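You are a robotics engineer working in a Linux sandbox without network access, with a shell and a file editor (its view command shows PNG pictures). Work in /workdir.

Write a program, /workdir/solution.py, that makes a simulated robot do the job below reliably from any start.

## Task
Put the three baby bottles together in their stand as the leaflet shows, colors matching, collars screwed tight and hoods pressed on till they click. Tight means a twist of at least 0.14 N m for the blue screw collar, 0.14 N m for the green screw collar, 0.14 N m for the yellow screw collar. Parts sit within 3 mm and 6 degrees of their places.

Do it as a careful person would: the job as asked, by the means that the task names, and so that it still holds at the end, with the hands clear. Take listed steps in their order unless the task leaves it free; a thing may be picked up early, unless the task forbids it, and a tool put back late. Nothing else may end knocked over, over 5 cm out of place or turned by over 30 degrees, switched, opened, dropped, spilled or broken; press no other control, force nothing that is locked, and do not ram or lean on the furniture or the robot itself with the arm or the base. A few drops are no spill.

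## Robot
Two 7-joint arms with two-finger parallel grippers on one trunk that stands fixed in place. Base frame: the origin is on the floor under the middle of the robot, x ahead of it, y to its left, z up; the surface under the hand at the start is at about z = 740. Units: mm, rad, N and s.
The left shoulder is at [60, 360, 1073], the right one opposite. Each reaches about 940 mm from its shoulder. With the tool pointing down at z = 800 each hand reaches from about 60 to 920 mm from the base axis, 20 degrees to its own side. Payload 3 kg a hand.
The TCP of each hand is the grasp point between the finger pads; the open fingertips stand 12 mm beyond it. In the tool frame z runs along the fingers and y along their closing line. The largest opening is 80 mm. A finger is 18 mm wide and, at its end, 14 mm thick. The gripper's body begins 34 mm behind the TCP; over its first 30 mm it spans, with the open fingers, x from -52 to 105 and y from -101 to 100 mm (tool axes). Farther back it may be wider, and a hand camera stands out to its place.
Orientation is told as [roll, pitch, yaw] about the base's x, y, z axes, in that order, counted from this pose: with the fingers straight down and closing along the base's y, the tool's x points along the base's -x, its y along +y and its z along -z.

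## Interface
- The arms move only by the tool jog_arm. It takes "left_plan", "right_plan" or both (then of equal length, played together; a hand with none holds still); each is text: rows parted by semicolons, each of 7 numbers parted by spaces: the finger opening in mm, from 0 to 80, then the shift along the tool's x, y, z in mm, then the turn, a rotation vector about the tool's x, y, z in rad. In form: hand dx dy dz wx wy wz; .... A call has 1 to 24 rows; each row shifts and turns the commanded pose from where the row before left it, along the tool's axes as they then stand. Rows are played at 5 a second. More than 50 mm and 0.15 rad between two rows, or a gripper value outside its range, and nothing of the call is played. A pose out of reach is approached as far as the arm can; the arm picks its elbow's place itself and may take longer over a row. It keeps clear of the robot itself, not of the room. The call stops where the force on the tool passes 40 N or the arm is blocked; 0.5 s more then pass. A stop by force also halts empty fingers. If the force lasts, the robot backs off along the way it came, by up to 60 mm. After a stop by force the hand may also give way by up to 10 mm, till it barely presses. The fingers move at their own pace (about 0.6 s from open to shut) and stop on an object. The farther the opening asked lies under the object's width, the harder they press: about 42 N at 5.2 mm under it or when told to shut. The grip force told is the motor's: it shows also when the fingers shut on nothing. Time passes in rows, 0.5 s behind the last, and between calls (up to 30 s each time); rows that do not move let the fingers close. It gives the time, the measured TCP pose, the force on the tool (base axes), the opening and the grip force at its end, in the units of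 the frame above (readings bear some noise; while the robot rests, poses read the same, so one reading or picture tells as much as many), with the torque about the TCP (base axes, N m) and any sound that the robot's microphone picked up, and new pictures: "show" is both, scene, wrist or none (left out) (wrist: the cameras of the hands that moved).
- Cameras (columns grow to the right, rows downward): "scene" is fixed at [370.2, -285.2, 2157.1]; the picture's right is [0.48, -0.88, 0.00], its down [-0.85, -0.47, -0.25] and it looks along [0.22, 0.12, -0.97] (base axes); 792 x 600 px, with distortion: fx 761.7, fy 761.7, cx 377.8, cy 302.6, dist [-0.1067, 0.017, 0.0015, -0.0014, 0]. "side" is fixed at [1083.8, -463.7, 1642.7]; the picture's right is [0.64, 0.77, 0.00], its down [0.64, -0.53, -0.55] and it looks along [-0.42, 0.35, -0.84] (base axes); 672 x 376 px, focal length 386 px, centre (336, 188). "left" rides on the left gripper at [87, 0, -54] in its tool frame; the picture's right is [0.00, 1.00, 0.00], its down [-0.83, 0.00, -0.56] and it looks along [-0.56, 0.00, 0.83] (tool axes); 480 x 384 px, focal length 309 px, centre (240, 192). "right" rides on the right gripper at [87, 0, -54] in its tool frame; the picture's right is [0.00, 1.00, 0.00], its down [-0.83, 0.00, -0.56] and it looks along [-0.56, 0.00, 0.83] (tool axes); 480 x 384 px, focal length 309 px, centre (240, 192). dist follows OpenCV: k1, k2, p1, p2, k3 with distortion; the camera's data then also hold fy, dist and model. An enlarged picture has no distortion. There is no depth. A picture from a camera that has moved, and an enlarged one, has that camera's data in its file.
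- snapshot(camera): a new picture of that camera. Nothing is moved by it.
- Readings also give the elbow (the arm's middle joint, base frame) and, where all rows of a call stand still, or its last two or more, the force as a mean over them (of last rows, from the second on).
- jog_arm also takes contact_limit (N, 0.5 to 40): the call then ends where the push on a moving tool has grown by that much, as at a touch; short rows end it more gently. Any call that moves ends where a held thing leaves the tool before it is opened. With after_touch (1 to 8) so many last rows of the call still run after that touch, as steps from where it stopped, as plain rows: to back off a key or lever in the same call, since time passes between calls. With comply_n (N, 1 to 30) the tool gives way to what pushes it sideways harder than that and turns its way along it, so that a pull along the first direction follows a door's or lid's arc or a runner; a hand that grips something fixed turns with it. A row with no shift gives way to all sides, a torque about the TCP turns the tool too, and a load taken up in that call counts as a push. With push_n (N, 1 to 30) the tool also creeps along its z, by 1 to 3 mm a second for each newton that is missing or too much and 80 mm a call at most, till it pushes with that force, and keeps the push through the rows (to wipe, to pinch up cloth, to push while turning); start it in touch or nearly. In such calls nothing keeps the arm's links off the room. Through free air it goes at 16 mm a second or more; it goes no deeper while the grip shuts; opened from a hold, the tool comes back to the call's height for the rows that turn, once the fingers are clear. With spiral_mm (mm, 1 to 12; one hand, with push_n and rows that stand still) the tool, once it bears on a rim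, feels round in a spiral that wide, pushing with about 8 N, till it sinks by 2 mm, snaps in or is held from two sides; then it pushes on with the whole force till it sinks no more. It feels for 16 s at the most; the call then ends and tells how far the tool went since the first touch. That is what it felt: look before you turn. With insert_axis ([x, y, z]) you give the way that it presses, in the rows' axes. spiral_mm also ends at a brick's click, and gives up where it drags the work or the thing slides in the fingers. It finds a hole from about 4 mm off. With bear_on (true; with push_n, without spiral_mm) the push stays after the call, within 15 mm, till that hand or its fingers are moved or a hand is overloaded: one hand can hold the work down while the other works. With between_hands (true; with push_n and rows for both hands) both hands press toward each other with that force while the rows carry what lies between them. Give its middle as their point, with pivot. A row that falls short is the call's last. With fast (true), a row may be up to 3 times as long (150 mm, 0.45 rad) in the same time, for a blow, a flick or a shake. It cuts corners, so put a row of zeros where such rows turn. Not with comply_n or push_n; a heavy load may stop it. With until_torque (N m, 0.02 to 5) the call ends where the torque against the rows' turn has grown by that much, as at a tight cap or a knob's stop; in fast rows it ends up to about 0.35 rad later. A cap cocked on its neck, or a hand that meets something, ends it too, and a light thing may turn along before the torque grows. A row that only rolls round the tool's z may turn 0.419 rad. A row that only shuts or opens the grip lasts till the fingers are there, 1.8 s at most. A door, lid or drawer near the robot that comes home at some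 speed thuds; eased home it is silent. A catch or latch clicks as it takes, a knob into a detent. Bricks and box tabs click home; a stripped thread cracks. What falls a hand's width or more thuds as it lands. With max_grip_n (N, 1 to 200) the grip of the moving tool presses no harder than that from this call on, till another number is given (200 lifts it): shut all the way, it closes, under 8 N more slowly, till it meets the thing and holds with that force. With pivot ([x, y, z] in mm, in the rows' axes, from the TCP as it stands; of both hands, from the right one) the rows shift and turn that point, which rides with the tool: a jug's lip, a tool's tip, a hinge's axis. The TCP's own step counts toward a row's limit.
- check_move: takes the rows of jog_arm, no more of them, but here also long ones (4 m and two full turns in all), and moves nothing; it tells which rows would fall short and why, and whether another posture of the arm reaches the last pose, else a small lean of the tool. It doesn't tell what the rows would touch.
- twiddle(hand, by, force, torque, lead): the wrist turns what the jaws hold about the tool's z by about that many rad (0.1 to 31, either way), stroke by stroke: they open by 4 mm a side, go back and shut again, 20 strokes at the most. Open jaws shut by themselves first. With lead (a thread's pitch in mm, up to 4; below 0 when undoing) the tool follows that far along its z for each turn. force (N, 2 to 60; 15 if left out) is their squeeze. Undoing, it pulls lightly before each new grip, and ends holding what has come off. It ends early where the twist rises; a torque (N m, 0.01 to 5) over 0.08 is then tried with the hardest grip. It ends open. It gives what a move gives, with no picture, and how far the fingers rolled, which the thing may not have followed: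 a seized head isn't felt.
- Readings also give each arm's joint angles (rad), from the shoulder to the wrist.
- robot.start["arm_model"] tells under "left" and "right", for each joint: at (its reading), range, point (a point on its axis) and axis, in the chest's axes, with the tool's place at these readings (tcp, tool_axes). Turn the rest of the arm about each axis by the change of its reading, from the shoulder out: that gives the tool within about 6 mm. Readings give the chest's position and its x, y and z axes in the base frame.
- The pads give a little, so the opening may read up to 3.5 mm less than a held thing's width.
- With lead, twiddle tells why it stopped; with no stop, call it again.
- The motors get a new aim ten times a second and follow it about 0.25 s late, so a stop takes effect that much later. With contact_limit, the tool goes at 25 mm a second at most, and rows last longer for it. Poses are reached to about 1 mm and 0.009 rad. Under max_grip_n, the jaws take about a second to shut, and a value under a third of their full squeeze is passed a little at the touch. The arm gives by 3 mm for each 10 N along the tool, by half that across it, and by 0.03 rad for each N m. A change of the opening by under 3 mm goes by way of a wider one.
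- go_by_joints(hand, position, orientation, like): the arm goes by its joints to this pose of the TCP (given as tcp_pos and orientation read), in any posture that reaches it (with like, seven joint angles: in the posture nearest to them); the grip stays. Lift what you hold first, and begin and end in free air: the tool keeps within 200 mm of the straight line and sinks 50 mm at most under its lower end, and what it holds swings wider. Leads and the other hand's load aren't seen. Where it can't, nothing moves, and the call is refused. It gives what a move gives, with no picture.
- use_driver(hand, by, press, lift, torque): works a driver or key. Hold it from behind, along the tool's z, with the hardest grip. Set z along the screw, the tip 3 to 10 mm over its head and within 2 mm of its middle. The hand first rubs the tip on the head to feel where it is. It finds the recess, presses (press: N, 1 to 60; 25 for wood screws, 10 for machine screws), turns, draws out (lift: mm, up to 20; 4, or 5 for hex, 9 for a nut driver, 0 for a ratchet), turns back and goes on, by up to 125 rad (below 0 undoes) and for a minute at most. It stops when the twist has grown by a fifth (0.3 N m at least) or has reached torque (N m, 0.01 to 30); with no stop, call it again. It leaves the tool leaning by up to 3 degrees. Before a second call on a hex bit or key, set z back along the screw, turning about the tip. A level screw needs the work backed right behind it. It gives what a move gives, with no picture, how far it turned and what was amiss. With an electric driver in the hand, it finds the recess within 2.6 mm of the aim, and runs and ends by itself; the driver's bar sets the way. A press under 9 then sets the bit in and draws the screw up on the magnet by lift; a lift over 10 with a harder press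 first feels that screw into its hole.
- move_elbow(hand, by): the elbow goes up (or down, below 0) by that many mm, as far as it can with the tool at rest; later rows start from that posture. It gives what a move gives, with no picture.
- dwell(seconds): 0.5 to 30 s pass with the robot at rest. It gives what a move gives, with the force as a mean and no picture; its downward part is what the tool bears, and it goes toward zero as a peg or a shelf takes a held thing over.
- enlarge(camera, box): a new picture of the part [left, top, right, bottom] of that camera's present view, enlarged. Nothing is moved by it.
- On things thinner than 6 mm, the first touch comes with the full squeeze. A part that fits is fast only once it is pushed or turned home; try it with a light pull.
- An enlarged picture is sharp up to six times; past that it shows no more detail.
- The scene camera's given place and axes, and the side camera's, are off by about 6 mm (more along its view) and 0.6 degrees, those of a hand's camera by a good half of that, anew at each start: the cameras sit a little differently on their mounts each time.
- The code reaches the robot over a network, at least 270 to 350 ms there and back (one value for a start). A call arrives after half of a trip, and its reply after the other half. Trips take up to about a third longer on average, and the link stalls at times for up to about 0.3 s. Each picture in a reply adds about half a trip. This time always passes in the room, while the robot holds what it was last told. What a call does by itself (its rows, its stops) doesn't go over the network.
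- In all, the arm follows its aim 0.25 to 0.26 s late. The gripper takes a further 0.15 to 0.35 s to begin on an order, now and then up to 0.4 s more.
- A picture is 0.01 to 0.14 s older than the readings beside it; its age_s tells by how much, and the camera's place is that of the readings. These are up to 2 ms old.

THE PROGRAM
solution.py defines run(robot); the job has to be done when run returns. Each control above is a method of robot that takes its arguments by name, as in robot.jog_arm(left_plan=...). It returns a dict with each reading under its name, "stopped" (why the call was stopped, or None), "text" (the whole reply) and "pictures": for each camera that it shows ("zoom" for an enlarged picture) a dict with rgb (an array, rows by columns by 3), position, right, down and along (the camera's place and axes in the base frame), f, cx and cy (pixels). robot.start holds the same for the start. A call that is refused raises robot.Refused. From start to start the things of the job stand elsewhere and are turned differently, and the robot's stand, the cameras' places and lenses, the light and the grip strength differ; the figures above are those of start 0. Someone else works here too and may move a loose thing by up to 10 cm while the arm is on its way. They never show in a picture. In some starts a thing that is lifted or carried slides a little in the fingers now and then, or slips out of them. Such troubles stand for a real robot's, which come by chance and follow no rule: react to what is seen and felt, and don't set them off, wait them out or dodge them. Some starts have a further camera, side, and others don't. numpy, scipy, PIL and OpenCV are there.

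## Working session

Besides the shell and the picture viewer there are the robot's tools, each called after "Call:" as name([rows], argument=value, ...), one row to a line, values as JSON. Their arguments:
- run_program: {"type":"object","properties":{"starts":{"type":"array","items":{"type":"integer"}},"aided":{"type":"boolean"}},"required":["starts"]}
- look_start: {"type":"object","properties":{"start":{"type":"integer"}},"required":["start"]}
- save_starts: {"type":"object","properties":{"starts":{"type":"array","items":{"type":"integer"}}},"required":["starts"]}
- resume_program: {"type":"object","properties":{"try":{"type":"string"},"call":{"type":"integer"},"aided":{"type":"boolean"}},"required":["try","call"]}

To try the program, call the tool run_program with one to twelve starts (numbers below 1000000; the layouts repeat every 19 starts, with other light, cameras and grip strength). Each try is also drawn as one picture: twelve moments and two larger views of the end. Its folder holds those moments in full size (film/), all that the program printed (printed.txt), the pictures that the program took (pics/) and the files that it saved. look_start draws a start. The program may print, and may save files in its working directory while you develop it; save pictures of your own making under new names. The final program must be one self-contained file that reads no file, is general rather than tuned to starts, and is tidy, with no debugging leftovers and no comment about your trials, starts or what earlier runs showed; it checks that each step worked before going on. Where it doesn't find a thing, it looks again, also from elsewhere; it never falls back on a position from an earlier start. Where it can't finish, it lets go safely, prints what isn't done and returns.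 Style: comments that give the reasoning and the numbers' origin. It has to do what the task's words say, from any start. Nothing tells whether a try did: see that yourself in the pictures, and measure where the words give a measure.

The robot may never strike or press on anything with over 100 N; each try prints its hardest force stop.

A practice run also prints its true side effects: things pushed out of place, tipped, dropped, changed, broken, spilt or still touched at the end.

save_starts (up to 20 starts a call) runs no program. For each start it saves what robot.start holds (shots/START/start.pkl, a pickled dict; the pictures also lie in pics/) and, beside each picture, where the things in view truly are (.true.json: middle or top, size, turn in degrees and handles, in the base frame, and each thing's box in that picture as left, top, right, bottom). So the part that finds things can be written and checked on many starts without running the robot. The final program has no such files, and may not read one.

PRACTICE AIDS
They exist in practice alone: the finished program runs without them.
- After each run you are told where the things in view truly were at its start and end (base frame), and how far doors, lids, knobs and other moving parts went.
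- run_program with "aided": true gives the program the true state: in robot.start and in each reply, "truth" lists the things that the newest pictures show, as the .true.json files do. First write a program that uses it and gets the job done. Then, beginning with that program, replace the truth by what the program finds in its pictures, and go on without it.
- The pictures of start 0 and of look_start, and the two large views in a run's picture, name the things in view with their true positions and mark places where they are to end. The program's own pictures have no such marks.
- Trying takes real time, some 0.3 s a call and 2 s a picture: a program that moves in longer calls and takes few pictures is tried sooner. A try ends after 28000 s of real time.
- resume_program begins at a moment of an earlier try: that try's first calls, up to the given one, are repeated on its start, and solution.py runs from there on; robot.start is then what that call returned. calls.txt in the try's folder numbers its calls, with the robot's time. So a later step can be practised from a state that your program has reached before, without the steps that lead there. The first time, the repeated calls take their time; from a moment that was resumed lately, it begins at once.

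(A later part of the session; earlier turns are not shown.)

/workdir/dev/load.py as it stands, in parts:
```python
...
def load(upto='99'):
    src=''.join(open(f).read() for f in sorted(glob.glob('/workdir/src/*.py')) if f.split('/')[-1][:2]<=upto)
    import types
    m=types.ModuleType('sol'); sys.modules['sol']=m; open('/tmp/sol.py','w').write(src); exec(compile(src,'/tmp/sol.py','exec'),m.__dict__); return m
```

Call:
run_program(starts=[412,413,414,415,416,417,418,424,426,423,443,427])

```text
start 412: the program ran to its end; ended at 1000 s after 478 calls; force stops 0; side effects: none; picture: runs/039_start412/film.png
truly, at the start (base frame, mm): baby bottle stand middle [703.0, 18.0, 754.0], turned -90.0 degrees; blue baby bottle middle [597.0, 264.0, 794.0], turned -10.0 degrees; bottle nipple middle [699.0, 262.0, 761.0], turned -39.0 degrees; green baby bottle middle [763.0, -196.0, 794.0], turned 87.0 degrees; bottle nipple middle [647.0, -240.0, 761.0], turned -83.0 degrees; yellow baby bottle middle [785.0, -303.0, 794.0], turned 6.0 degrees; bottle nipple middle [788.0, 83.0, 761.0], turned -93.0 degrees; blue screw collar middle [633.0, -162.0, 748.0], turned 129.0 degrees; blue bottle hood middle [579.0, 376.0, 762.0], turned 118.0 degrees; green screw collar middle [576.0, 55.0, 748.0], turned 15.0 degrees; green bottle hood middle [683.0, -342.0, 762.0], turned -9.0 degrees; yellow screw collar middle [569.0, -288.0, 748.0], turned 99.0 degrees; yellow bottle hood middle [779.0, 226.0, 762.0], turned -123.0 degrees
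truly, at the end (base frame, mm): baby bottle stand middle [705.0, 18.0, 754.0], turned -90.0 degrees; blue baby bottle middle [706.0, 94.0, 800.0], turned -27.0 degrees; bottle nipple middle [706.0, 19.0, 869.0], turned -64.0 degrees; green baby bottle middle [705.0, 19.0, 800.0], turned 80.0 degrees; bottle nipple middle [705.0, -58.0, 869.0], turned -44.0 degrees; yellow baby bottle middle [704.0, -58.0, 800.0], turned 45.0 degrees; bottle nipple middle [706.0, 94.0, 869.0], turned -126.0 degrees; blue screw collar middle [706.0, 94.0, 852.0], turned 142.0 degrees; blue bottle hood middle [706.0, 94.0, 877.0], turned 78.0 degrees; green screw collar middle [705.0, 19.0, 852.0], turned -7.0 degrees; green bottle hood middle [705.0, 19.0, 877.0], turned 29.0 degrees; yellow screw collar middle [704.0, -58.0, 852.0], turned 134.0 degrees; yellow bottle hood middle [704.0, -58.0, 877.0], turned -154.0 degrees
The blue collar has gone down by 6.0 mm and is tightened to 0.24 N m.
The green collar has gone down by 6.0 mm and is tightened to 0.24 N m.
The yellow collar has gone down by 5.9 mm and is tightened to 0.24 N m.
The blue hood has clicked.
The green hood has clicked.
The yellow hood has clicked.
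All three bottles are put together.

start 413: the program ran to its end; ended at 1065 s after 516 calls; force stops 0; side effects: none; picture: runs/039_start413/film.png
truly, at the start (base frame, mm): baby bottle stand middle [733.0, -69.0, 754.0], turned -92.0 degrees; blue baby bottle middle [632.0, 40.0, 794.0], turned 32.0 degrees; bottle nipple middle [747.0, 238.0, 761.0], turned -173.0 degrees; green baby bottle middle [727.0, -271.0, 794.0], turned 63.0 degrees; bottle nipple middle [803.0, -454.0, 761.0], turned -166.0 degrees; yellow baby bottle middle [841.0, -23.0, 794.0], turned -140.0 degrees; bottle nipple middle [636.0, -163.0, 761.0], turned 141.0 degrees; blue screw collar middle [759.0, -361.0, 748.0], turned -179.0 degrees; blue bottle hood middle [619.0, 199.0, 762.0], turned 88.0 degrees; green screw collar middle [690.0, 312.0, 748.0], turned -2.0 degrees; green bottle hood middle [669.0, -469.0, 762.0], turned 4.0 degrees; yellow screw collar middle [853.0, -116.0, 748.0], turned -165.0 degrees; yellow bottle hood middle [815.0, 141.0, 762.0], turned 76.0 degrees
truly, at the end (base frame, mm): baby bottle stand middle [736.0, -68.0, 754.0], turned -92.0 degrees; blue baby bottle middle [739.0, 8.0, 800.0], turned 39.0 degrees; green baby bottle middle [736.0, -68.0, 800.0], turned 82.0 degrees; bottle nipple middle [736.0, -67.0, 869.0], turned -142.0 degrees; yellow baby bottle middle [733.0, -144.0, 800.0], turned -169.0 degrees; blue screw collar middle [739.0, 8.0, 852.0], turned -144.0 degrees; blue bottle hood middle [739.0, 8.0, 877.0], turned 59.0 degrees; green screw collar middle [736.0, -68.0, 852.0], turned -67.0 degrees; green bottle hood middle [736.0, -68.0, 877.0], turned 55.0 degrees; yellow screw collar middle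 [733.0, -144.0, 852.0], turned 95.0 degrees; yellow bottle hood middle [733.0, -144.0, 877.0], turned 48.0 degrees
The yellow collar has gone down by 6.0 mm and is tightened to 0.24 N m.
The green collar has gone down by 6.0 mm and is tightened to 0.24 N m.
The blue collar has gone down by 6.0 mm and is tightened to 0.24 N m.
The yellow hood has clicked.
The green hood has clicked.
The blue hood has clicked.
All three bottles are put together.

start 414: the program ran to its end; ended at 1069 s after 510 calls; force stops 0; side effects: none; picture: runs/039_start414/film.png
truly, at the start (base frame, mm): baby bottle stand middle [756.0, -77.0, 754.0], turned -96.0 degrees; blue baby bottle middle [553.0, 61.0, 794.0], turned -10.0 degrees; bottle nipple middle [640.0, 13.0, 761.0], turned 135.0 degrees; green baby bottle middle [644.0, -386.0, 794.0], turned -53.0 degrees; bottle nipple middle [551.0, -424.0, 761.0], turned 67.0 degrees; yellow baby bottle middle [604.0, -498.0, 794.0], turned -9.0 degrees; bottle nipple middle [796.0, -265.0, 761.0], turned -98.0 degrees; blue screw collar middle [742.0, -409.0, 748.0], turned 105.0 degrees; blue bottle hood middle [602.0, 300.0, 762.0], turned -77.0 degrees; green screw collar middle [559.0, -51.0, 748.0], turned -26.0 degrees; green bottle hood middle [729.0, -280.0, 762.0], turned 80.0 degrees; yellow screw collar middle [677.0, 153.0, 748.0], turned 85.0 degrees; yellow bottle hood middle [756.0, 324.0, 762.0], turned -76.0 degrees
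truly, at the end (base frame, mm): baby bottle stand middle [756.0, -75.0, 754.0], turned -95.0 degrees; blue baby bottle middle [764.0, 1.0, 800.0], turned 4.0 degrees; bottle nipple middle [758.0, -75.0, 869.0], turned 124.0 degrees; green baby bottle middle [757.0, -75.0, 800.0], turned -9.0 degrees; bottle nipple middle [748.0, -150.0, 869.0], turned 78.0 degrees; yellow baby bottle middle [748.0, -150.0, 800.0], turned -17.0 degrees; bottle nipple middle [764.0, 2.0, 869.0], turned -57.0 degrees; blue screw collar middle [764.0, 1.0, 852.0], turned 174.0 degrees; blue bottle hood middle [764.0, 1.0, 877.0], turned -115.0 degrees; green screw collar middle [757.0, -75.0, 852.0], turned -26.0 degrees; green bottle hood middle [757.0, -75.0, 877.0], turned 96.0 degrees; yellow screw collar middle [748.0, -150.0, 852.0], turned 74.0 degrees; yellow bottle hood middle [748.0, -150.0, 877.0], turned -101.0 degrees
The yellow collar has gone down by 6.0 mm and is tightened to 0.24 N m.
The green collar has gone down by 5.9 mm and is tightened to 0.24 N m.
The blue collar has gone down by 5.9 mm and is tightened to 0.24 N m.
The yellow hood has clicked.
The green hood has clicked.
The blue hood has clicked.
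All three bottles are put together.

start 415: the program ran to its end; ended at 938 s after 463 calls; force stops 0; side effects: none; picture: runs/039_start415/film.png
truly, at the start (base frame, mm): baby bottle stand middle [707.0, -30.0, 754.0], turned -95.0 degrees; blue baby bottle middle [742.0, 219.0, 794.0], turned 170.0 degrees; bottle nipple middle [560.0, 88.0, 761.0], turned -93.0 degrees; green baby bottle middle [627.0, -446.0, 794.0], turned 6.0 degrees; bottle nipple middle [691.0, -306.0, 761.0], turned 170.0 degrees; yellow baby bottle middle [796.0, -380.0, 794.0], turned 40.0 degrees; bottle nipple middle [679.0, 311.0, 761.0], turned 78.0 degrees; blue screw collar middle [711.0, -395.0, 748.0], turned -102.0 degrees; blue bottle hood middle [715.0, 474.0, 762.0], turned -72.0 degrees; green screw collar middle [628.0, 230.0, 748.0], turned 91.0 degrees; green bottle hood middle [583.0, -89.0, 762.0], turned 89.0 degrees; yellow screw collar middle [581.0, -9.0, 748.0], turned 64.0 degrees; yellow bottle hood middle [834.0, 273.0, 762.0], turned 172.0 degrees
truly, at the end (base frame, mm): baby bottle stand middle [710.0, -30.0, 754.0], turned -95.0 degrees; blue baby bottle middle [717.0, 46.0, 800.0], turned 146.0 degrees; bottle nipple middle [717.0, 45.0, 869.0], turned -112.0 degrees; green baby bottle middle [711.0, -29.0, 800.0], turned 60.0 degrees; bottle nipple middle [704.0, -106.0, 869.0], turned 175.0 degrees; yellow baby bottle middle [704.0, -106.0, 800.0], turned 77.0 degrees; bottle nipple middle [710.0, -30.0, 869.0], turned 42.0 degrees; blue screw collar middle [717.0, 46.0, 852.0], turned -70.0 degrees; blue bottle hood middle [717.0, 46.0, 877.0], turned -125.0 degrees; green screw collar middle [711.0, -29.0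, 852.0], turned 40.0 degrees; green bottle hood middle [711.0, -29.0, 877.0], turned 97.0 degrees; yellow screw collar middle [704.0, -106.0, 852.0], turned -20.0 degrees; yellow bottle hood middle [704.0, -106.0, 877.0], turned 157.0 degrees
The blue collar has gone down by 6.0 mm and is tightened to 0.24 N m.
The green collar has gone down by 5.8 mm and is tightened to 0.24 N m.
The yellow collar has gone down by 6.0 mm and is tightened to 0.24 N m.
The blue hood has clicked.
The green hood has clicked.
The yellow hood has clicked.
All three bottles are put together.

start 416: the program ran to its end; ended at 1216 s after 534 calls; force stops 0; side effects: none; picture: runs/039_start416/film.png
truly, at the start (base frame, mm): baby bottle stand middle [700.0, 20.0, 754.0], turned -90.0 degrees; blue baby bottle middle [791.0, 47.0, 794.0], turned -22.0 degrees; bottle nipple middle [577.0, 316.0, 761.0], turned 170.0 degrees; green baby bottle middle [796.0, -36.0, 794.0], turned -138.0 degrees; bottle nipple middle [730.0, -144.0, 761.0], turned -169.0 degrees; yellow baby bottle middle [792.0, -241.0, 794.0], turned -127.0 degrees; bottle nipple middle [820.0, 244.0, 761.0], turned -97.0 degrees; blue screw collar middle [647.0, -206.0, 748.0], turned 55.0 degrees; blue bottle hood middle [650.0, 437.0, 762.0], turned 97.0 degrees; green screw collar middle [593.0, 77.0, 748.0], turned 38.0 degrees; green bottle hood middle [679.0, -351.0, 762.0], turned -161.0 degrees; yellow screw collar middle [601.0, -127.0, 748.0], turned -107.0 degrees; yellow bottle hood middle [656.0, 186.0, 762.0], turned 155.0 degrees; leaflet middle [951.0, -67.0, 873.0], turned -92.0 degrees
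truly, at the end (base frame, mm): baby bottle stand middle [703.0, 22.0, 754.0], turned -90.0 degrees; blue baby bottle middle [703.0, 98.0, 800.0], turned -17.0 degrees; bottle nipple middle [704.0, 98.0, 869.0], turned 140.0 degrees; green baby bottle middle [703.0, 22.0, 800.0], turned -110.0 degrees; bottle nipple middle [703.0, -53.0, 869.0], turned 135.0 degrees; yellow baby bottle middle [703.0, -54.0, 800.0], turned -97.0 degrees; bottle nipple middle [703.0, 22.0, 869.0], turned -165.0 degrees; blue screw collar middle [703.0, 98.0, 852.0], turned 73.0 degrees; blue bottle hood middle [703.0, 98.0, 877.0], turned 50.0 degrees; green screw collar middle [703.0, 22.0, 852.0], turned 63.0 degrees; green bottle hood middle [703.0, 22.0, 877.0], turned -123.0 degrees; yellow screw collar middle [703.0, -54.0, 852.0], turned -99.0 degrees; yellow bottle hood middle [703.0, -54.0, 877.0], turned 138.0 degrees
While trying to put the green bottle in its ring: the green bottle slipped in the right hand.
While trying to put the nipple on the green bottle: the nipple was not where it had been.
The blue collar has gone down by 5.9 mm and is tightened to 0.24 N m.
The green collar has gone down by 6.0 mm and is tightened to 0.24 N m.
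The yellow collar has gone down by 5.9 mm and is tightened to 0.24 N m.
The blue hood has clicked.
The green hood has clicked.
The yellow hood has clicked.
All three bottles are put together.

start 417: the program ran to its end; ended at 1151 s after 544 calls; force stops 0; side effects: none; picture: runs/039_start417/film.png
truly, at the start (base frame, mm): baby bottle stand middle [737.0, -6.0, 754.0], turned -93.0 degrees; blue baby bottle middle [620.0, 381.0, 794.0], turned -123.0 degrees; bottle nipple middle [617.0, -84.0, 761.0], turned -163.0 degrees; green baby bottle middle [826.0, -265.0, 794.0], turned 117.0 degrees; bottle nipple middle [867.0, -68.0, 761.0], turned 167.0 degrees; yellow baby bottle middle [709.0, -172.0, 794.0], turned -10.0 degrees; bottle nipple middle [626.0, 78.0, 761.0], turned -162.0 degrees; blue screw collar middle [717.0, -254.0, 748.0], turned 2.0 degrees; blue bottle hood middle [887.0, 409.0, 762.0], turned 136.0 degrees; green screw collar middle [737.0, 194.0, 748.0], turned 104.0 degrees; green bottle hood middle [607.0, -194.0, 762.0], turned -130.0 degrees; yellow screw collar middle [860.0, -389.0, 748.0], turned 31.0 degrees; yellow bottle hood middle [851.0, 301.0, 762.0], turned 19.0 degrees
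truly, at the end (base frame, mm): baby bottle stand middle [737.0, -8.0, 754.0], turned -94.0 degrees; blue baby bottle middle [743.0, 68.0, 800.0], turned -152.0 degrees; bottle nipple middle [731.0, -84.0, 869.0], turned -169.0 degrees; green baby bottle middle [737.0, -8.0, 800.0], turned 165.0 degrees; bottle nipple middle [743.0, 68.0, 869.0], turned 121.0 degrees; yellow baby bottle middle [731.0, -84.0, 800.0], turned 18.0 degrees; bottle nipple middle [738.0, -8.0, 869.0], turned -167.0 degrees; blue screw collar middle [743.0, 68.0, 852.0], turned 99.0 degrees; blue bottle hood middle [743.0, 68.0, 877.0], turned 76.0 degrees; green screw collar middle [737.0, -8.0, 852.0], turned 82.0 degrees; green bottle hood middle [737.0, -8.0, 877.0], turned -125.0 degrees; yellow screw collar middle [731.0, -84.0, 852.0], turned 69.0 degrees; yellow bottle hood middle [731.0, -84.0, 877.0], turned 29.0 degrees
The blue collar has gone down by 6.0 mm and is tightened to 0.24 N m.
The green collar has gone down by 5.9 mm and is tightened to 0.24 N m.
The yellow collar has gone down by 5.9 mm and is tightened to 0.24 N m.
The blue hood has clicked.
The green hood has clicked.
The yellow hood has clicked.
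All three bottles are put together.

start 418: the program ran to its end; ended at 1215 s after 579 calls; force stops 0; side effects: none; picture: runs/039_start418/film.png
truly, at the start (base frame, mm): baby bottle stand middle [819.0, 38.0, 754.0], turned -87.0 degrees; blue baby bottle middle [684.0, 11.0, 794.0], turned 75.0 degrees; bottle nipple middle [771.0, 361.0, 761.0], turned 119.0 degrees; green baby bottle middle [649.0, -361.0, 794.0], turned 85.0 degrees; bottle nipple middle [617.0, -72.0, 761.0], turned -179.0 degrees; yellow baby bottle middle [846.0, -256.0, 794.0], turned 40.0 degrees; bottle nipple middle [715.0, -59.0, 761.0], turned -53.0 degrees; blue screw collar middle [845.0, -378.0, 748.0], turned 158.0 degrees; blue bottle hood middle [698.0, 362.0, 762.0], turned 64.0 degrees; green screw collar middle [610.0, -2.0, 748.0], turned 77.0 degrees; green bottle hood middle [849.0, -460.0, 762.0], turned -156.0 degrees; yellow screw collar middle [740.0, -291.0, 748.0], turned 5.0 degrees; yellow bottle hood middle [709.0, 195.0, 762.0], turned 107.0 degrees
truly, at the end (base frame, mm): baby bottle stand middle [807.0, 116.0, 754.0], turned -107.0 degrees; blue baby bottle middle [830.0, 188.0, 800.0], turned 81.0 degrees; bottle nipple middle [808.0, 117.0, 869.0], turned 90.0 degrees; green baby bottle middle [807.0, 117.0, 800.0], turned 162.0 degrees; bottle nipple middle [831.0, 188.0, 869.0], turned -169.0 degrees; yellow baby bottle middle [785.0, 45.0, 800.0], turned 7.0 degrees; bottle nipple middle [785.0, 44.0, 869.0], turned -64.0 degrees; blue screw collar middle [830.0, 188.0, 852.0], turned -62.0 degrees; blue bottle hood middle [830.0, 188.0, 877.0], turned 85.0 degrees; green screw collar middle [807.0, 117.0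, 852.0], turned 36.0 degrees; green bottle hood middle [807.0, 117.0, 877.0], turned -63.0 degrees; yellow screw collar middle [785.0, 45.0, 852.0], turned -16.0 degrees; yellow bottle hood middle [785.0, 45.0, 877.0], turned 64.0 degrees
While trying to draw the stand within reach: the hand met something over the green ring.
While trying to draw the stand within reach: the stand was not where it had been.
The blue collar has gone down by 6.0 mm and is tightened to 0.24 N m.
The green collar has gone down by 5.9 mm and is tightened to 0.24 N m.
The yellow collar has gone down by 6.0 mm and is tightened to 0.24 N m.
The blue hood has clicked.
The green hood has clicked.
The yellow hood has clicked.
All three bottles are put together.

start 424: the program ran to its end; ended at 1037 s after 504 calls; force stops 0; side effects: none; picture: runs/039_start424/film.png
truly, at the start (base frame, mm): baby bottle stand middle [791.0, -87.0, 754.0], turned 40.0 degrees; blue baby bottle middle [818.0, 79.0, 794.0], turned -77.0 degrees; bottle nipple middle [713.0, -244.0, 761.0], turned -127.0 degrees; green baby bottle middle [836.0, -382.0, 794.0], turned 177.0 degrees; bottle nipple middle [757.0, -413.0, 761.0], turned 174.0 degrees; yellow baby bottle middle [747.0, -339.0, 794.0], turned -71.0 degrees; bottle nipple middle [609.0, -238.0, 761.0], turned 135.0 degrees; blue screw collar middle [926.0, -485.0, 748.0], turned 58.0 degrees; blue bottle hood middle [642.0, 169.0, 762.0], turned 67.0 degrees; green screw collar middle [625.0, 37.0, 748.0], turned 97.0 degrees; green bottle hood middle [743.0, -495.0, 762.0], turned 69.0 degrees; yellow screw collar middle [580.0, -486.0, 748.0], turned 98.0 degrees; yellow bottle hood middle [706.0, 295.0, 762.0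], turned -58.0 degrees
truly, at the end (base frame, mm): baby bottle stand middle [755.0, -111.0, 754.0], turned 67.0 degrees; blue baby bottle middle [726.0, -181.0, 800.0], turned -110.0 degrees; bottle nipple middle [756.0, -110.0, 869.0], turned -86.0 degrees; green baby bottle middle [755.0, -110.0, 800.0], turned -154.0 degrees; bottle nipple middle [785.0, -40.0, 869.0], turned -168.0 degrees; yellow baby bottle middle [785.0, -40.0, 800.0], turned -51.0 degrees; bottle nipple middle [725.0, -181.0, 869.0], turned 126.0 degrees; blue screw collar middle [726.0, -181.0, 852.0], turned 1.0 degrees; blue bottle hood middle [726.0, -181.0, 877.0], turned 40.0 degrees; green screw collar middle [755.0, -110.0, 852.0], turned 80.0 degrees; green bottle hood middle [755.0, -110.0, 877.0], turned 100.0 degrees; yellow screw collar middle [785.0, -40.0, 852.0], turned 125.0 degrees; yellow bottle hood middle [785.0, -40.0, 877.0], turned -89.0 degrees
The blue collar has gone down by 5.8 mm and is tightened to 0.24 N m.
The green collar has gone down by 6.0 mm and is tightened to 0.24 N m.
The yellow collar has gone down by 5.9 mm and is tightened to 0.24 N m.
The blue hood has clicked.
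The green hood has clicked.
The yellow hood has clicked.
All three bottles are put together.

start 426: the program ran to its end; ended at 1224 s after 606 calls; force stops 0; side effects: none; picture: runs/039_start426/film.png
truly, at the start (base frame, mm): baby bottle stand middle [825.0, -143.0, 754.0], turned -98.0 degrees; blue baby bottle middle [770.0, 256.0, 794.0], turned -126.0 degrees; bottle nipple middle [776.0, 349.0, 761.0], turned 122.0 degrees; green baby bottle middle [716.0, -263.0, 794.0], turned -176.0 degrees; bottle nipple middle [719.0, -151.0, 761.0], turned 134.0 degrees; yellow baby bottle middle [735.0, 49.0, 794.0], turned 171.0 degrees; bottle nipple middle [619.0, 75.0, 761.0], turned -115.0 degrees; blue screw collar middle [694.0, -44.0, 748.0], turned 72.0 degrees; blue bottle hood middle [902.0, 350.0, 762.0], turned 92.0 degrees; green screw collar middle [856.0, 118.0, 748.0], turned -94.0 degrees; green bottle hood middle [751.0, -379.0, 762.0], turned -170.0 degrees; yellow screw collar middle [695.0, 136.0, 748.0], turned 12.0 degrees; yellow bottle hood middle [674.0, 282.0, 762.0], turned 107.0 degrees
truly, at the end (base frame, mm): baby bottle stand middle [796.0, -154.0, 754.0], turned -91.0 degrees; blue baby bottle middle [797.0, -78.0, 800.0], turned -158.0 degrees; bottle nipple middle [796.0, -230.0, 869.0], turned 68.0 degrees; green baby bottle middle [796.0, -154.0, 800.0], turned -142.0 degrees; bottle nipple middle [796.0, -154.0, 869.0], turned 143.0 degrees; yellow baby bottle middle [796.0, -230.0, 800.0], turned -168.0 degrees; bottle nipple middle [798.0, -78.0, 869.0], turned -140.0 degrees; blue screw collar middle [797.0, -78.0, 852.0], turned 82.0 degrees; blue bottle hood middle [797.0,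 -78.0, 877.0], turned 73.0 degrees; green screw collar middle [796.0, -154.0, 852.0], turned -100.0 degrees; green bottle hood middle [796.0, -154.0, 877.0], turned -126.0 degrees; yellow screw collar middle [796.0, -230.0, 852.0], turned 9.0 degrees; yellow bottle hood middle [796.0, -230.0, 877.0], turned 92.0 degrees
The blue collar has gone down by 5.9 mm and is tightened to 0.24 N m.
The green collar has gone down by 6.0 mm and is tightened to 0.24 N m.
The yellow collar has gone down by 5.8 mm and is tightened to 0.24 N m.
The blue hood has clicked.
The green hood has clicked.
The yellow hood has clicked.
All three bottles are put together.

start 423: the program ran to its end; ended at 1307 s after 613 calls; force stops 0; side effects: none; picture: runs/039_start423/film.png
truly, at the start (base frame, mm): baby bottle stand middle [815.0, -128.0, 754.0], turned 95.0 degrees; blue baby bottle middle [689.0, 171.0, 794.0], turned 19.0 degrees; bottle nipple middle [685.0, 242.0, 761.0], turned 58.0 degrees; green baby bottle middle [704.0, -55.0, 794.0], turned -110.0 degrees; bottle nipple middle [587.0, 23.0, 761.0], turned -38.0 degrees; yellow baby bottle middle [699.0, -382.0, 794.0], turned -122.0 degrees; bottle nipple middle [599.0, 224.0, 761.0], turned -148.0 degrees; blue screw collar middle [630.0, -275.0, 748.0], turned 148.0 degrees; blue bottle hood middle [730.0, 77.0, 762.0], turned -174.0 degrees; green screw collar middle [812.0, 172.0, 748.0], turned 90.0 degrees; green bottle hood middle [709.0, -494.0, 762.0], turned 99.0 degrees; yellow screw collar middle [644.0, -148.0, 748.0], turned -106.0 degrees; yellow bottle hood middle [701.0, 392.0, 762.0], turned 81.0 degrees; leaflet middle [985.0, -120.0, 873.0], turned -89.0 degrees
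truly, at the end (base frame, mm): baby bottle stand middle [799.0, -126.0, 754.0], turned 100.0 degrees; blue baby bottle middle [813.0, -202.0, 800.0], turned -7.0 degrees; green baby bottle middle [800.0, -127.0, 800.0], turned -72.0 degrees; yellow baby bottle middle [786.0, -52.0, 800.0], turned -61.0 degrees; blue screw collar middle [813.0, -202.0, 852.0], turned -163.0 degrees; blue bottle hood middle [813.0, -202.0, 877.0], turned 164.0 degrees; green bottle hood middle [800.0, -127.0, 877.0], turned 157.0 degrees; yellow bottle hood middle [786.0, -52.0, 877.0], turned 64.0 degrees
The blue collar has gone down by 5.9 mm and is tightened to 0.24 N m.
The green collar has gone down by 6.0 mm and is tightened to 0.24 N m.
The yellow collar has gone down by 5.9 mm and is tightened to 0.24 N m.
The blue hood has clicked.
While trying to put the hood on the green bottle: the green hood was not where it had been.
The green hood has clicked.
The yellow hood has clicked.
All three bottles are put together.

start 443: the program ran to its end; ended at 1269 s after 570 calls; force stops 0; side effects: none; picture: runs/039_start443/film.png
truly, at the start (base frame, mm): baby bottle stand middle [791.0, -87.0, 754.0], turned 40.0 degrees; blue baby bottle middle [818.0, 79.0, 794.0], turned -77.0 degrees; bottle nipple middle [713.0, -244.0, 761.0], turned -127.0 degrees; green baby bottle middle [836.0, -382.0, 794.0], turned 177.0 degrees; bottle nipple middle [757.0, -413.0, 761.0], turned 174.0 degrees; yellow baby bottle middle [747.0, -339.0, 794.0], turned -71.0 degrees; bottle nipple middle [609.0, -238.0, 761.0], turned 135.0 degrees; blue screw collar middle [926.0, -485.0, 748.0], turned 58.0 degrees; blue bottle hood middle [642.0, 169.0, 762.0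], turned 67.0 degrees; green screw collar middle [625.0, 37.0, 748.0], turned 97.0 degrees; green bottle hood middle [743.0, -495.0, 762.0], turned 69.0 degrees; yellow screw collar middle [580.0, -486.0, 748.0], turned 98.0 degrees; yellow bottle hood middle [706.0, 295.0, 762.0], turned -58.0 degrees
truly, at the end (base frame, mm): baby bottle stand middle [755.0, -109.0, 754.0], turned 67.0 degrees; blue baby bottle middle [725.0, -179.0, 800.0], turned -107.0 degrees; bottle nipple middle [756.0, -109.0, 869.0], turned -86.0 degrees; green baby bottle middle [756.0, -109.0, 800.0], turned -153.0 degrees; bottle nipple middle [785.0, -38.0, 869.0], turned -160.0 degrees; yellow baby bottle middle [785.0, -39.0, 800.0], turned -43.0 degrees; bottle nipple middle [726.0, -179.0, 869.0], turned 129.0 degrees; blue screw collar middle [725.0, -179.0, 852.0], turned 3.0 degrees; blue bottle hood middle [725.0, -179.0, 877.0], turned 40.0 degrees; green screw collar middle [756.0, -109.0, 852.0], turned 82.0 degrees; green bottle hood middle [756.0, -109.0, 877.0], turned 100.0 degrees; yellow screw collar middle [785.0, -39.0, 852.0], turned 131.0 degrees; yellow bottle hood middle [785.0, -39.0, 877.0], turned -89.0 degrees
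The blue collar has gone down by 5.8 mm and is tightened to 0.24 N m.
The green collar has gone down by 5.7 mm and is tightened to 0.24 N m.
The yellow collar has gone down by 5.8 mm and is tightened to 0.24 N m.
The blue hood has clicked.
The green hood has clicked.
The yellow hood has clicked.
All three bottles are put together.

start 427: the program ran to its end; ended at 1215 s after 564 calls; force stops 0; side effects: none; picture: runs/039_start427/film.png
truly, at the start (base frame, mm): baby bottle stand middle [800.0, 120.0, 754.0], turned -86.0 degrees; blue baby bottle middle [708.0, 451.0, 794.0], turned -116.0 degrees; bottle nipple middle [592.0, 76.0, 761.0], turned -132.0 degrees; green baby bottle middle [642.0, -258.0, 794.0], turned -114.0 degrees; bottle nipple middle [684.0, -382.0, 761.0], turned -93.0 degrees; yellow baby bottle middle [754.0, -59.0, 794.0], turned 111.0 degrees; bottle nipple middle [713.0, -137.0, 761.0], turned 30.0 degrees; blue screw collar middle [896.0, -260.0, 748.0], turned -110.0 degrees; blue bottle hood middle [612.0, 342.0, 762.0], turned -152.0 degrees; green screw collar middle [693.0, 49.0, 748.0], turned 68.0 degrees; green bottle hood middle [618.0, -406.0, 762.0], turned -71.0 degrees; yellow screw collar middle [545.0, -248.0, 748.0], turned -102.0 degrees; yellow bottle hood middle [644.0, -53.0, 762.0], turned -146.0 degrees
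truly, at the end (base frame, mm): baby bottle stand middle [797.0, 125.0, 754.0], turned -100.0 degrees; blue baby bottle middle [811.0, 200.0, 800.0], turned -149.0 degrees; bottle nipple middle [812.0, 200.0, 869.0], turned -125.0 degrees; green baby bottle middle [797.0, 125.0, 800.0], turned -136.0 degrees; bottle nipple middle [785.0, 51.0, 869.0], turned -62.0 degrees; yellow baby bottle middle [784.0, 51.0, 800.0], turned 71.0 degrees; bottle nipple middle [798.0, 125.0, 869.0], turned 68.0 degrees; blue screw collar middle [811.0, 200.0, 852.0], turned -79.0 degrees; blue bottle hood middle [811.0, 200.0, 877.0], turned 164.0 degrees; green screw collar middle [797.0, 125.0, 852.0], turned -4.0 degrees; green bottle hood middle [797.0, 125.0, 877.0], turned -53.0 degrees; yellow screw collar middle [784.0, 51.0, 852.0], turned -118.0 degrees; yellow bottle hood middle [784.0, 51.0, 877.0], turned -160.0 degrees
The blue collar has gone down by 6.0 mm and is tightened to 0.24 N m.
The green collar has gone down by 6.0 mm and is tightened to 0.24 N m.
The yellow collar has gone down by 6.0 mm and is tightened to 0.24 N m.
The blue hood has clicked.
The green hood has clicked.
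The yellow hood has clicked.
All three bottles are put together.
```

```bash
cd /workdir; sed -n 20,95p runs/039_start418/calls.txt | awk '{printf "%s:%s:%s ", $1,$2,substr($4,1,4)}'; echo; ls runs/039_start418/pics | grep png | head -40 | tr '\n' ' '; python3 - <<'EOF'
from PIL import Image, ImageDraw
import glob
runs=['038_start403','038_start404','038_start411','039_start413','039_start423','039_start418']
sheet=Image.new('RGB',(3*528,2*400))
for k,r in enumerate(runs):
    im=Image.open(f'runs/{r}/film.png').convert('RGB').crop((56,600,584,1000))
    ImageDraw.Draw(im).text((4,4),r,fill='red'); sheet.paste(im,(k%3*528,k//3*400))
sheet.save('dev/ends.png')
EOF
```

```text
20:39.0:snap 21:48.7:jog_ 22:53.0:jog_ 23:53.4:snap 24:56.9:jog_ 25:57.2:snap 26:60.7:jog_ 27:61.1:snap 28:73.5:jog_ 29:78.0:jog_ 30:78.3:snap 31:82.4:jog_ 32:83.9:jog_ 33:86.2:jog_ 34:87.8:jog_ 35:88.2:snap 36:89.8:jog_ 37:93.2:jog_ 38:93.6:snap 39:97.6:jog_ 40:99.1:jog_ 41:101.2:jog_ 42:103.1:jog_ 43:104.4:jog_ 44:106.5:jog_ 45:106.8:snap 46:112.2:jog_ 47:116.8:jog_ 48:117.2:snap 49:121.4:jog_ 50:123.1:jog_ 51:126.1:jog_ 52:127.4:jog_ 53:131.4:jog_ 54:131.8:snap 55:134.7:jog_ 56:135.0:snap 57:138.3:jog_ 58:139.6:jog_ 59:143.6:jog_ 60:143.9:snap 61:148.0:jog_ 62:150.8:jog_ 63:152.8:jog_ 64:157.3:jog_ 65:159.3:jog_ 66:161.4:jog_ 67:164.7:jog_ 68:165.1:snap 69:170.8:jog_ 70:171.1:snap 71:175.1:jog_ 72:177.8:jog_ 73:179.7:jog_ 74:180.0:snap 75:181.7:jog_ 76:186.6:jog_ 77:187.0:snap 78:189.3:jog_ 79:190.8:jog_ 80:193.1:jog_ 81:196.8:jog_ 82:198.0:jog_ 83:199.5:jog_ 84:201.5:jog_ 85:203.6:jog_ 86:204.0:snap 87:210.6:jog_ 88:213.7:jog_ 89:214.0:snap 90:217.9:jog_ 91:220.6:jog_ 92:222.3:jog_ 93:222.6:snap 94:224.3:jog_ 95:228.5:jog_ 
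000_left.png 000_right.png 000_scene.png 000_side.png 004_scene.png 005_side.png 007_left.png 010_left.png 014_right.png 016_right.png 019_right.png 021_right.png 025_right.png 029_left.png 032_left.png 034_left.png 038_right.png 045_right.png 049_right.png 058_right.png 062_left.png 069_left.png 072_left.png 077_left.png 087_left.png 090_left.png 094_left.png 098_left.png 109_left.png 113_right.png 117_right.png 121_right.png 130_right.png 133_left.png 138_left.png 141_left.png 151_left.png 154_right.png 159_right.png 162_right.png 
```

View /workdir/dev/ends.png

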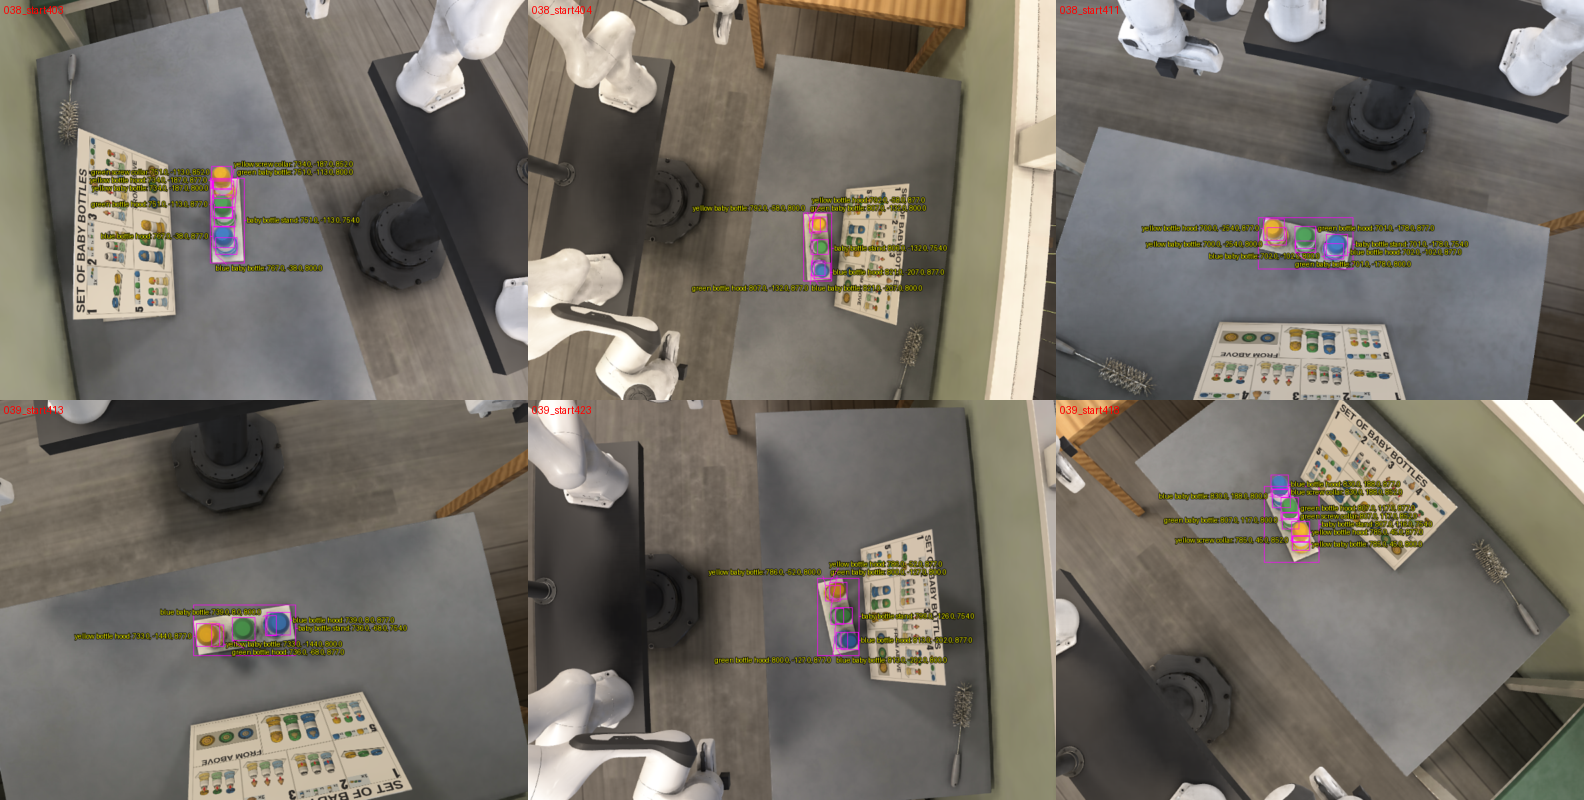

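```bash
cd /workdir; python3 - <<'EOF'
from PIL import Image, ImageDraw
import json
d='runs/039_start418/pics/'
names=['045_right','049_right','058_right','062_left','069_left','072_left']
sheet=Image.new('RGB',(3*480,2*384))
for k,n in enumerate(names):
    im=Image.open(d+n+'.png').convert('RGB'); j=json.load(open(d+n+'.json'))
    ImageDraw.Draw(im).text((4,4),n+' '+str([round(x) for x in j['position']]),fill='red'); sheet.paste(im,(k%3*480,k//3*384))
sheet.save('dev/sheet.png')
EOF
```

```text
(no output)
```

View /workdir/dev/sheet.png

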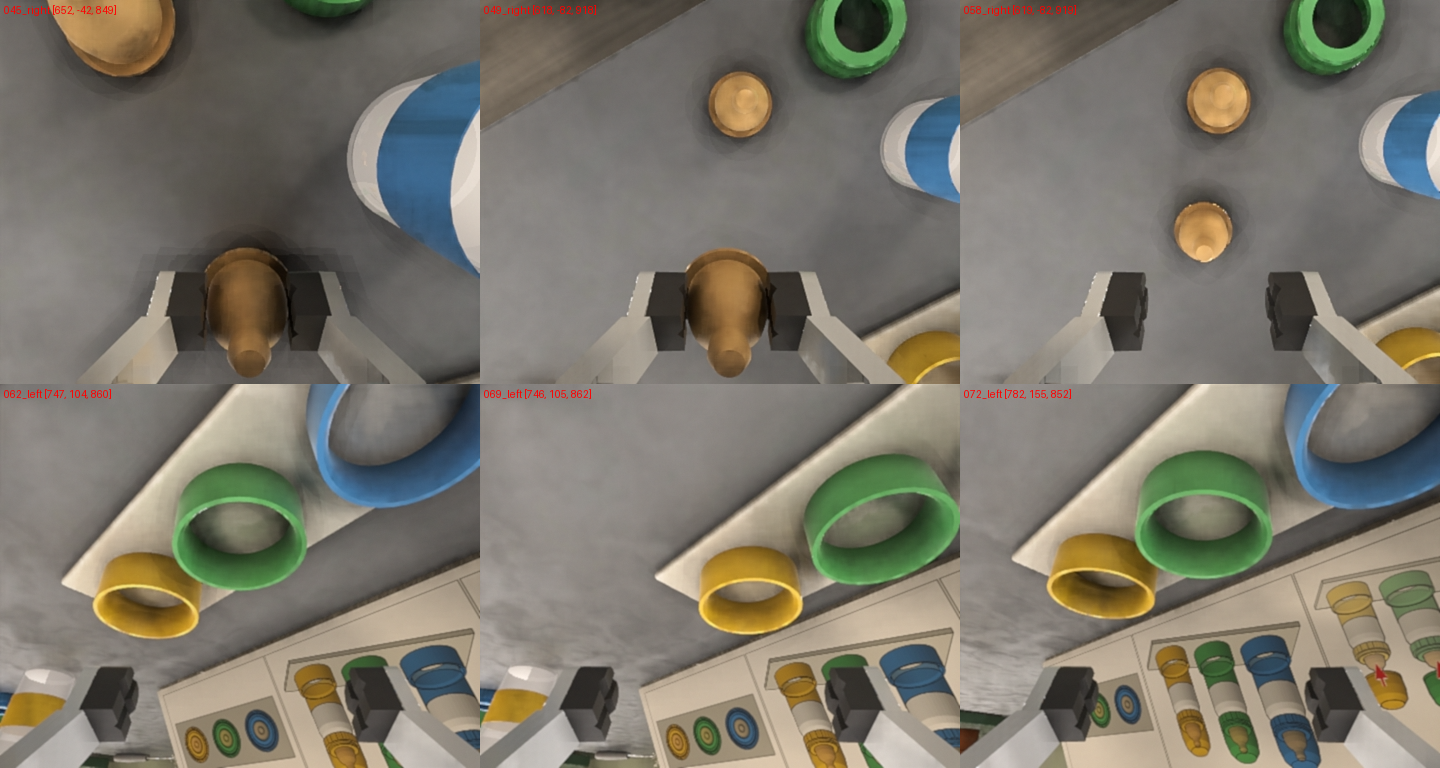

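```bash
cd /workdir; cmp solution.py dev/final_v2.py && echo same; wc -l solution.py; python3 -m py_compile solution.py && echo compiles; grep -nE "open\(|pickle|truth|imwrite|\.save\(|imread" solution.py | head
```

```text
same
2125 solution.py
compiles
```

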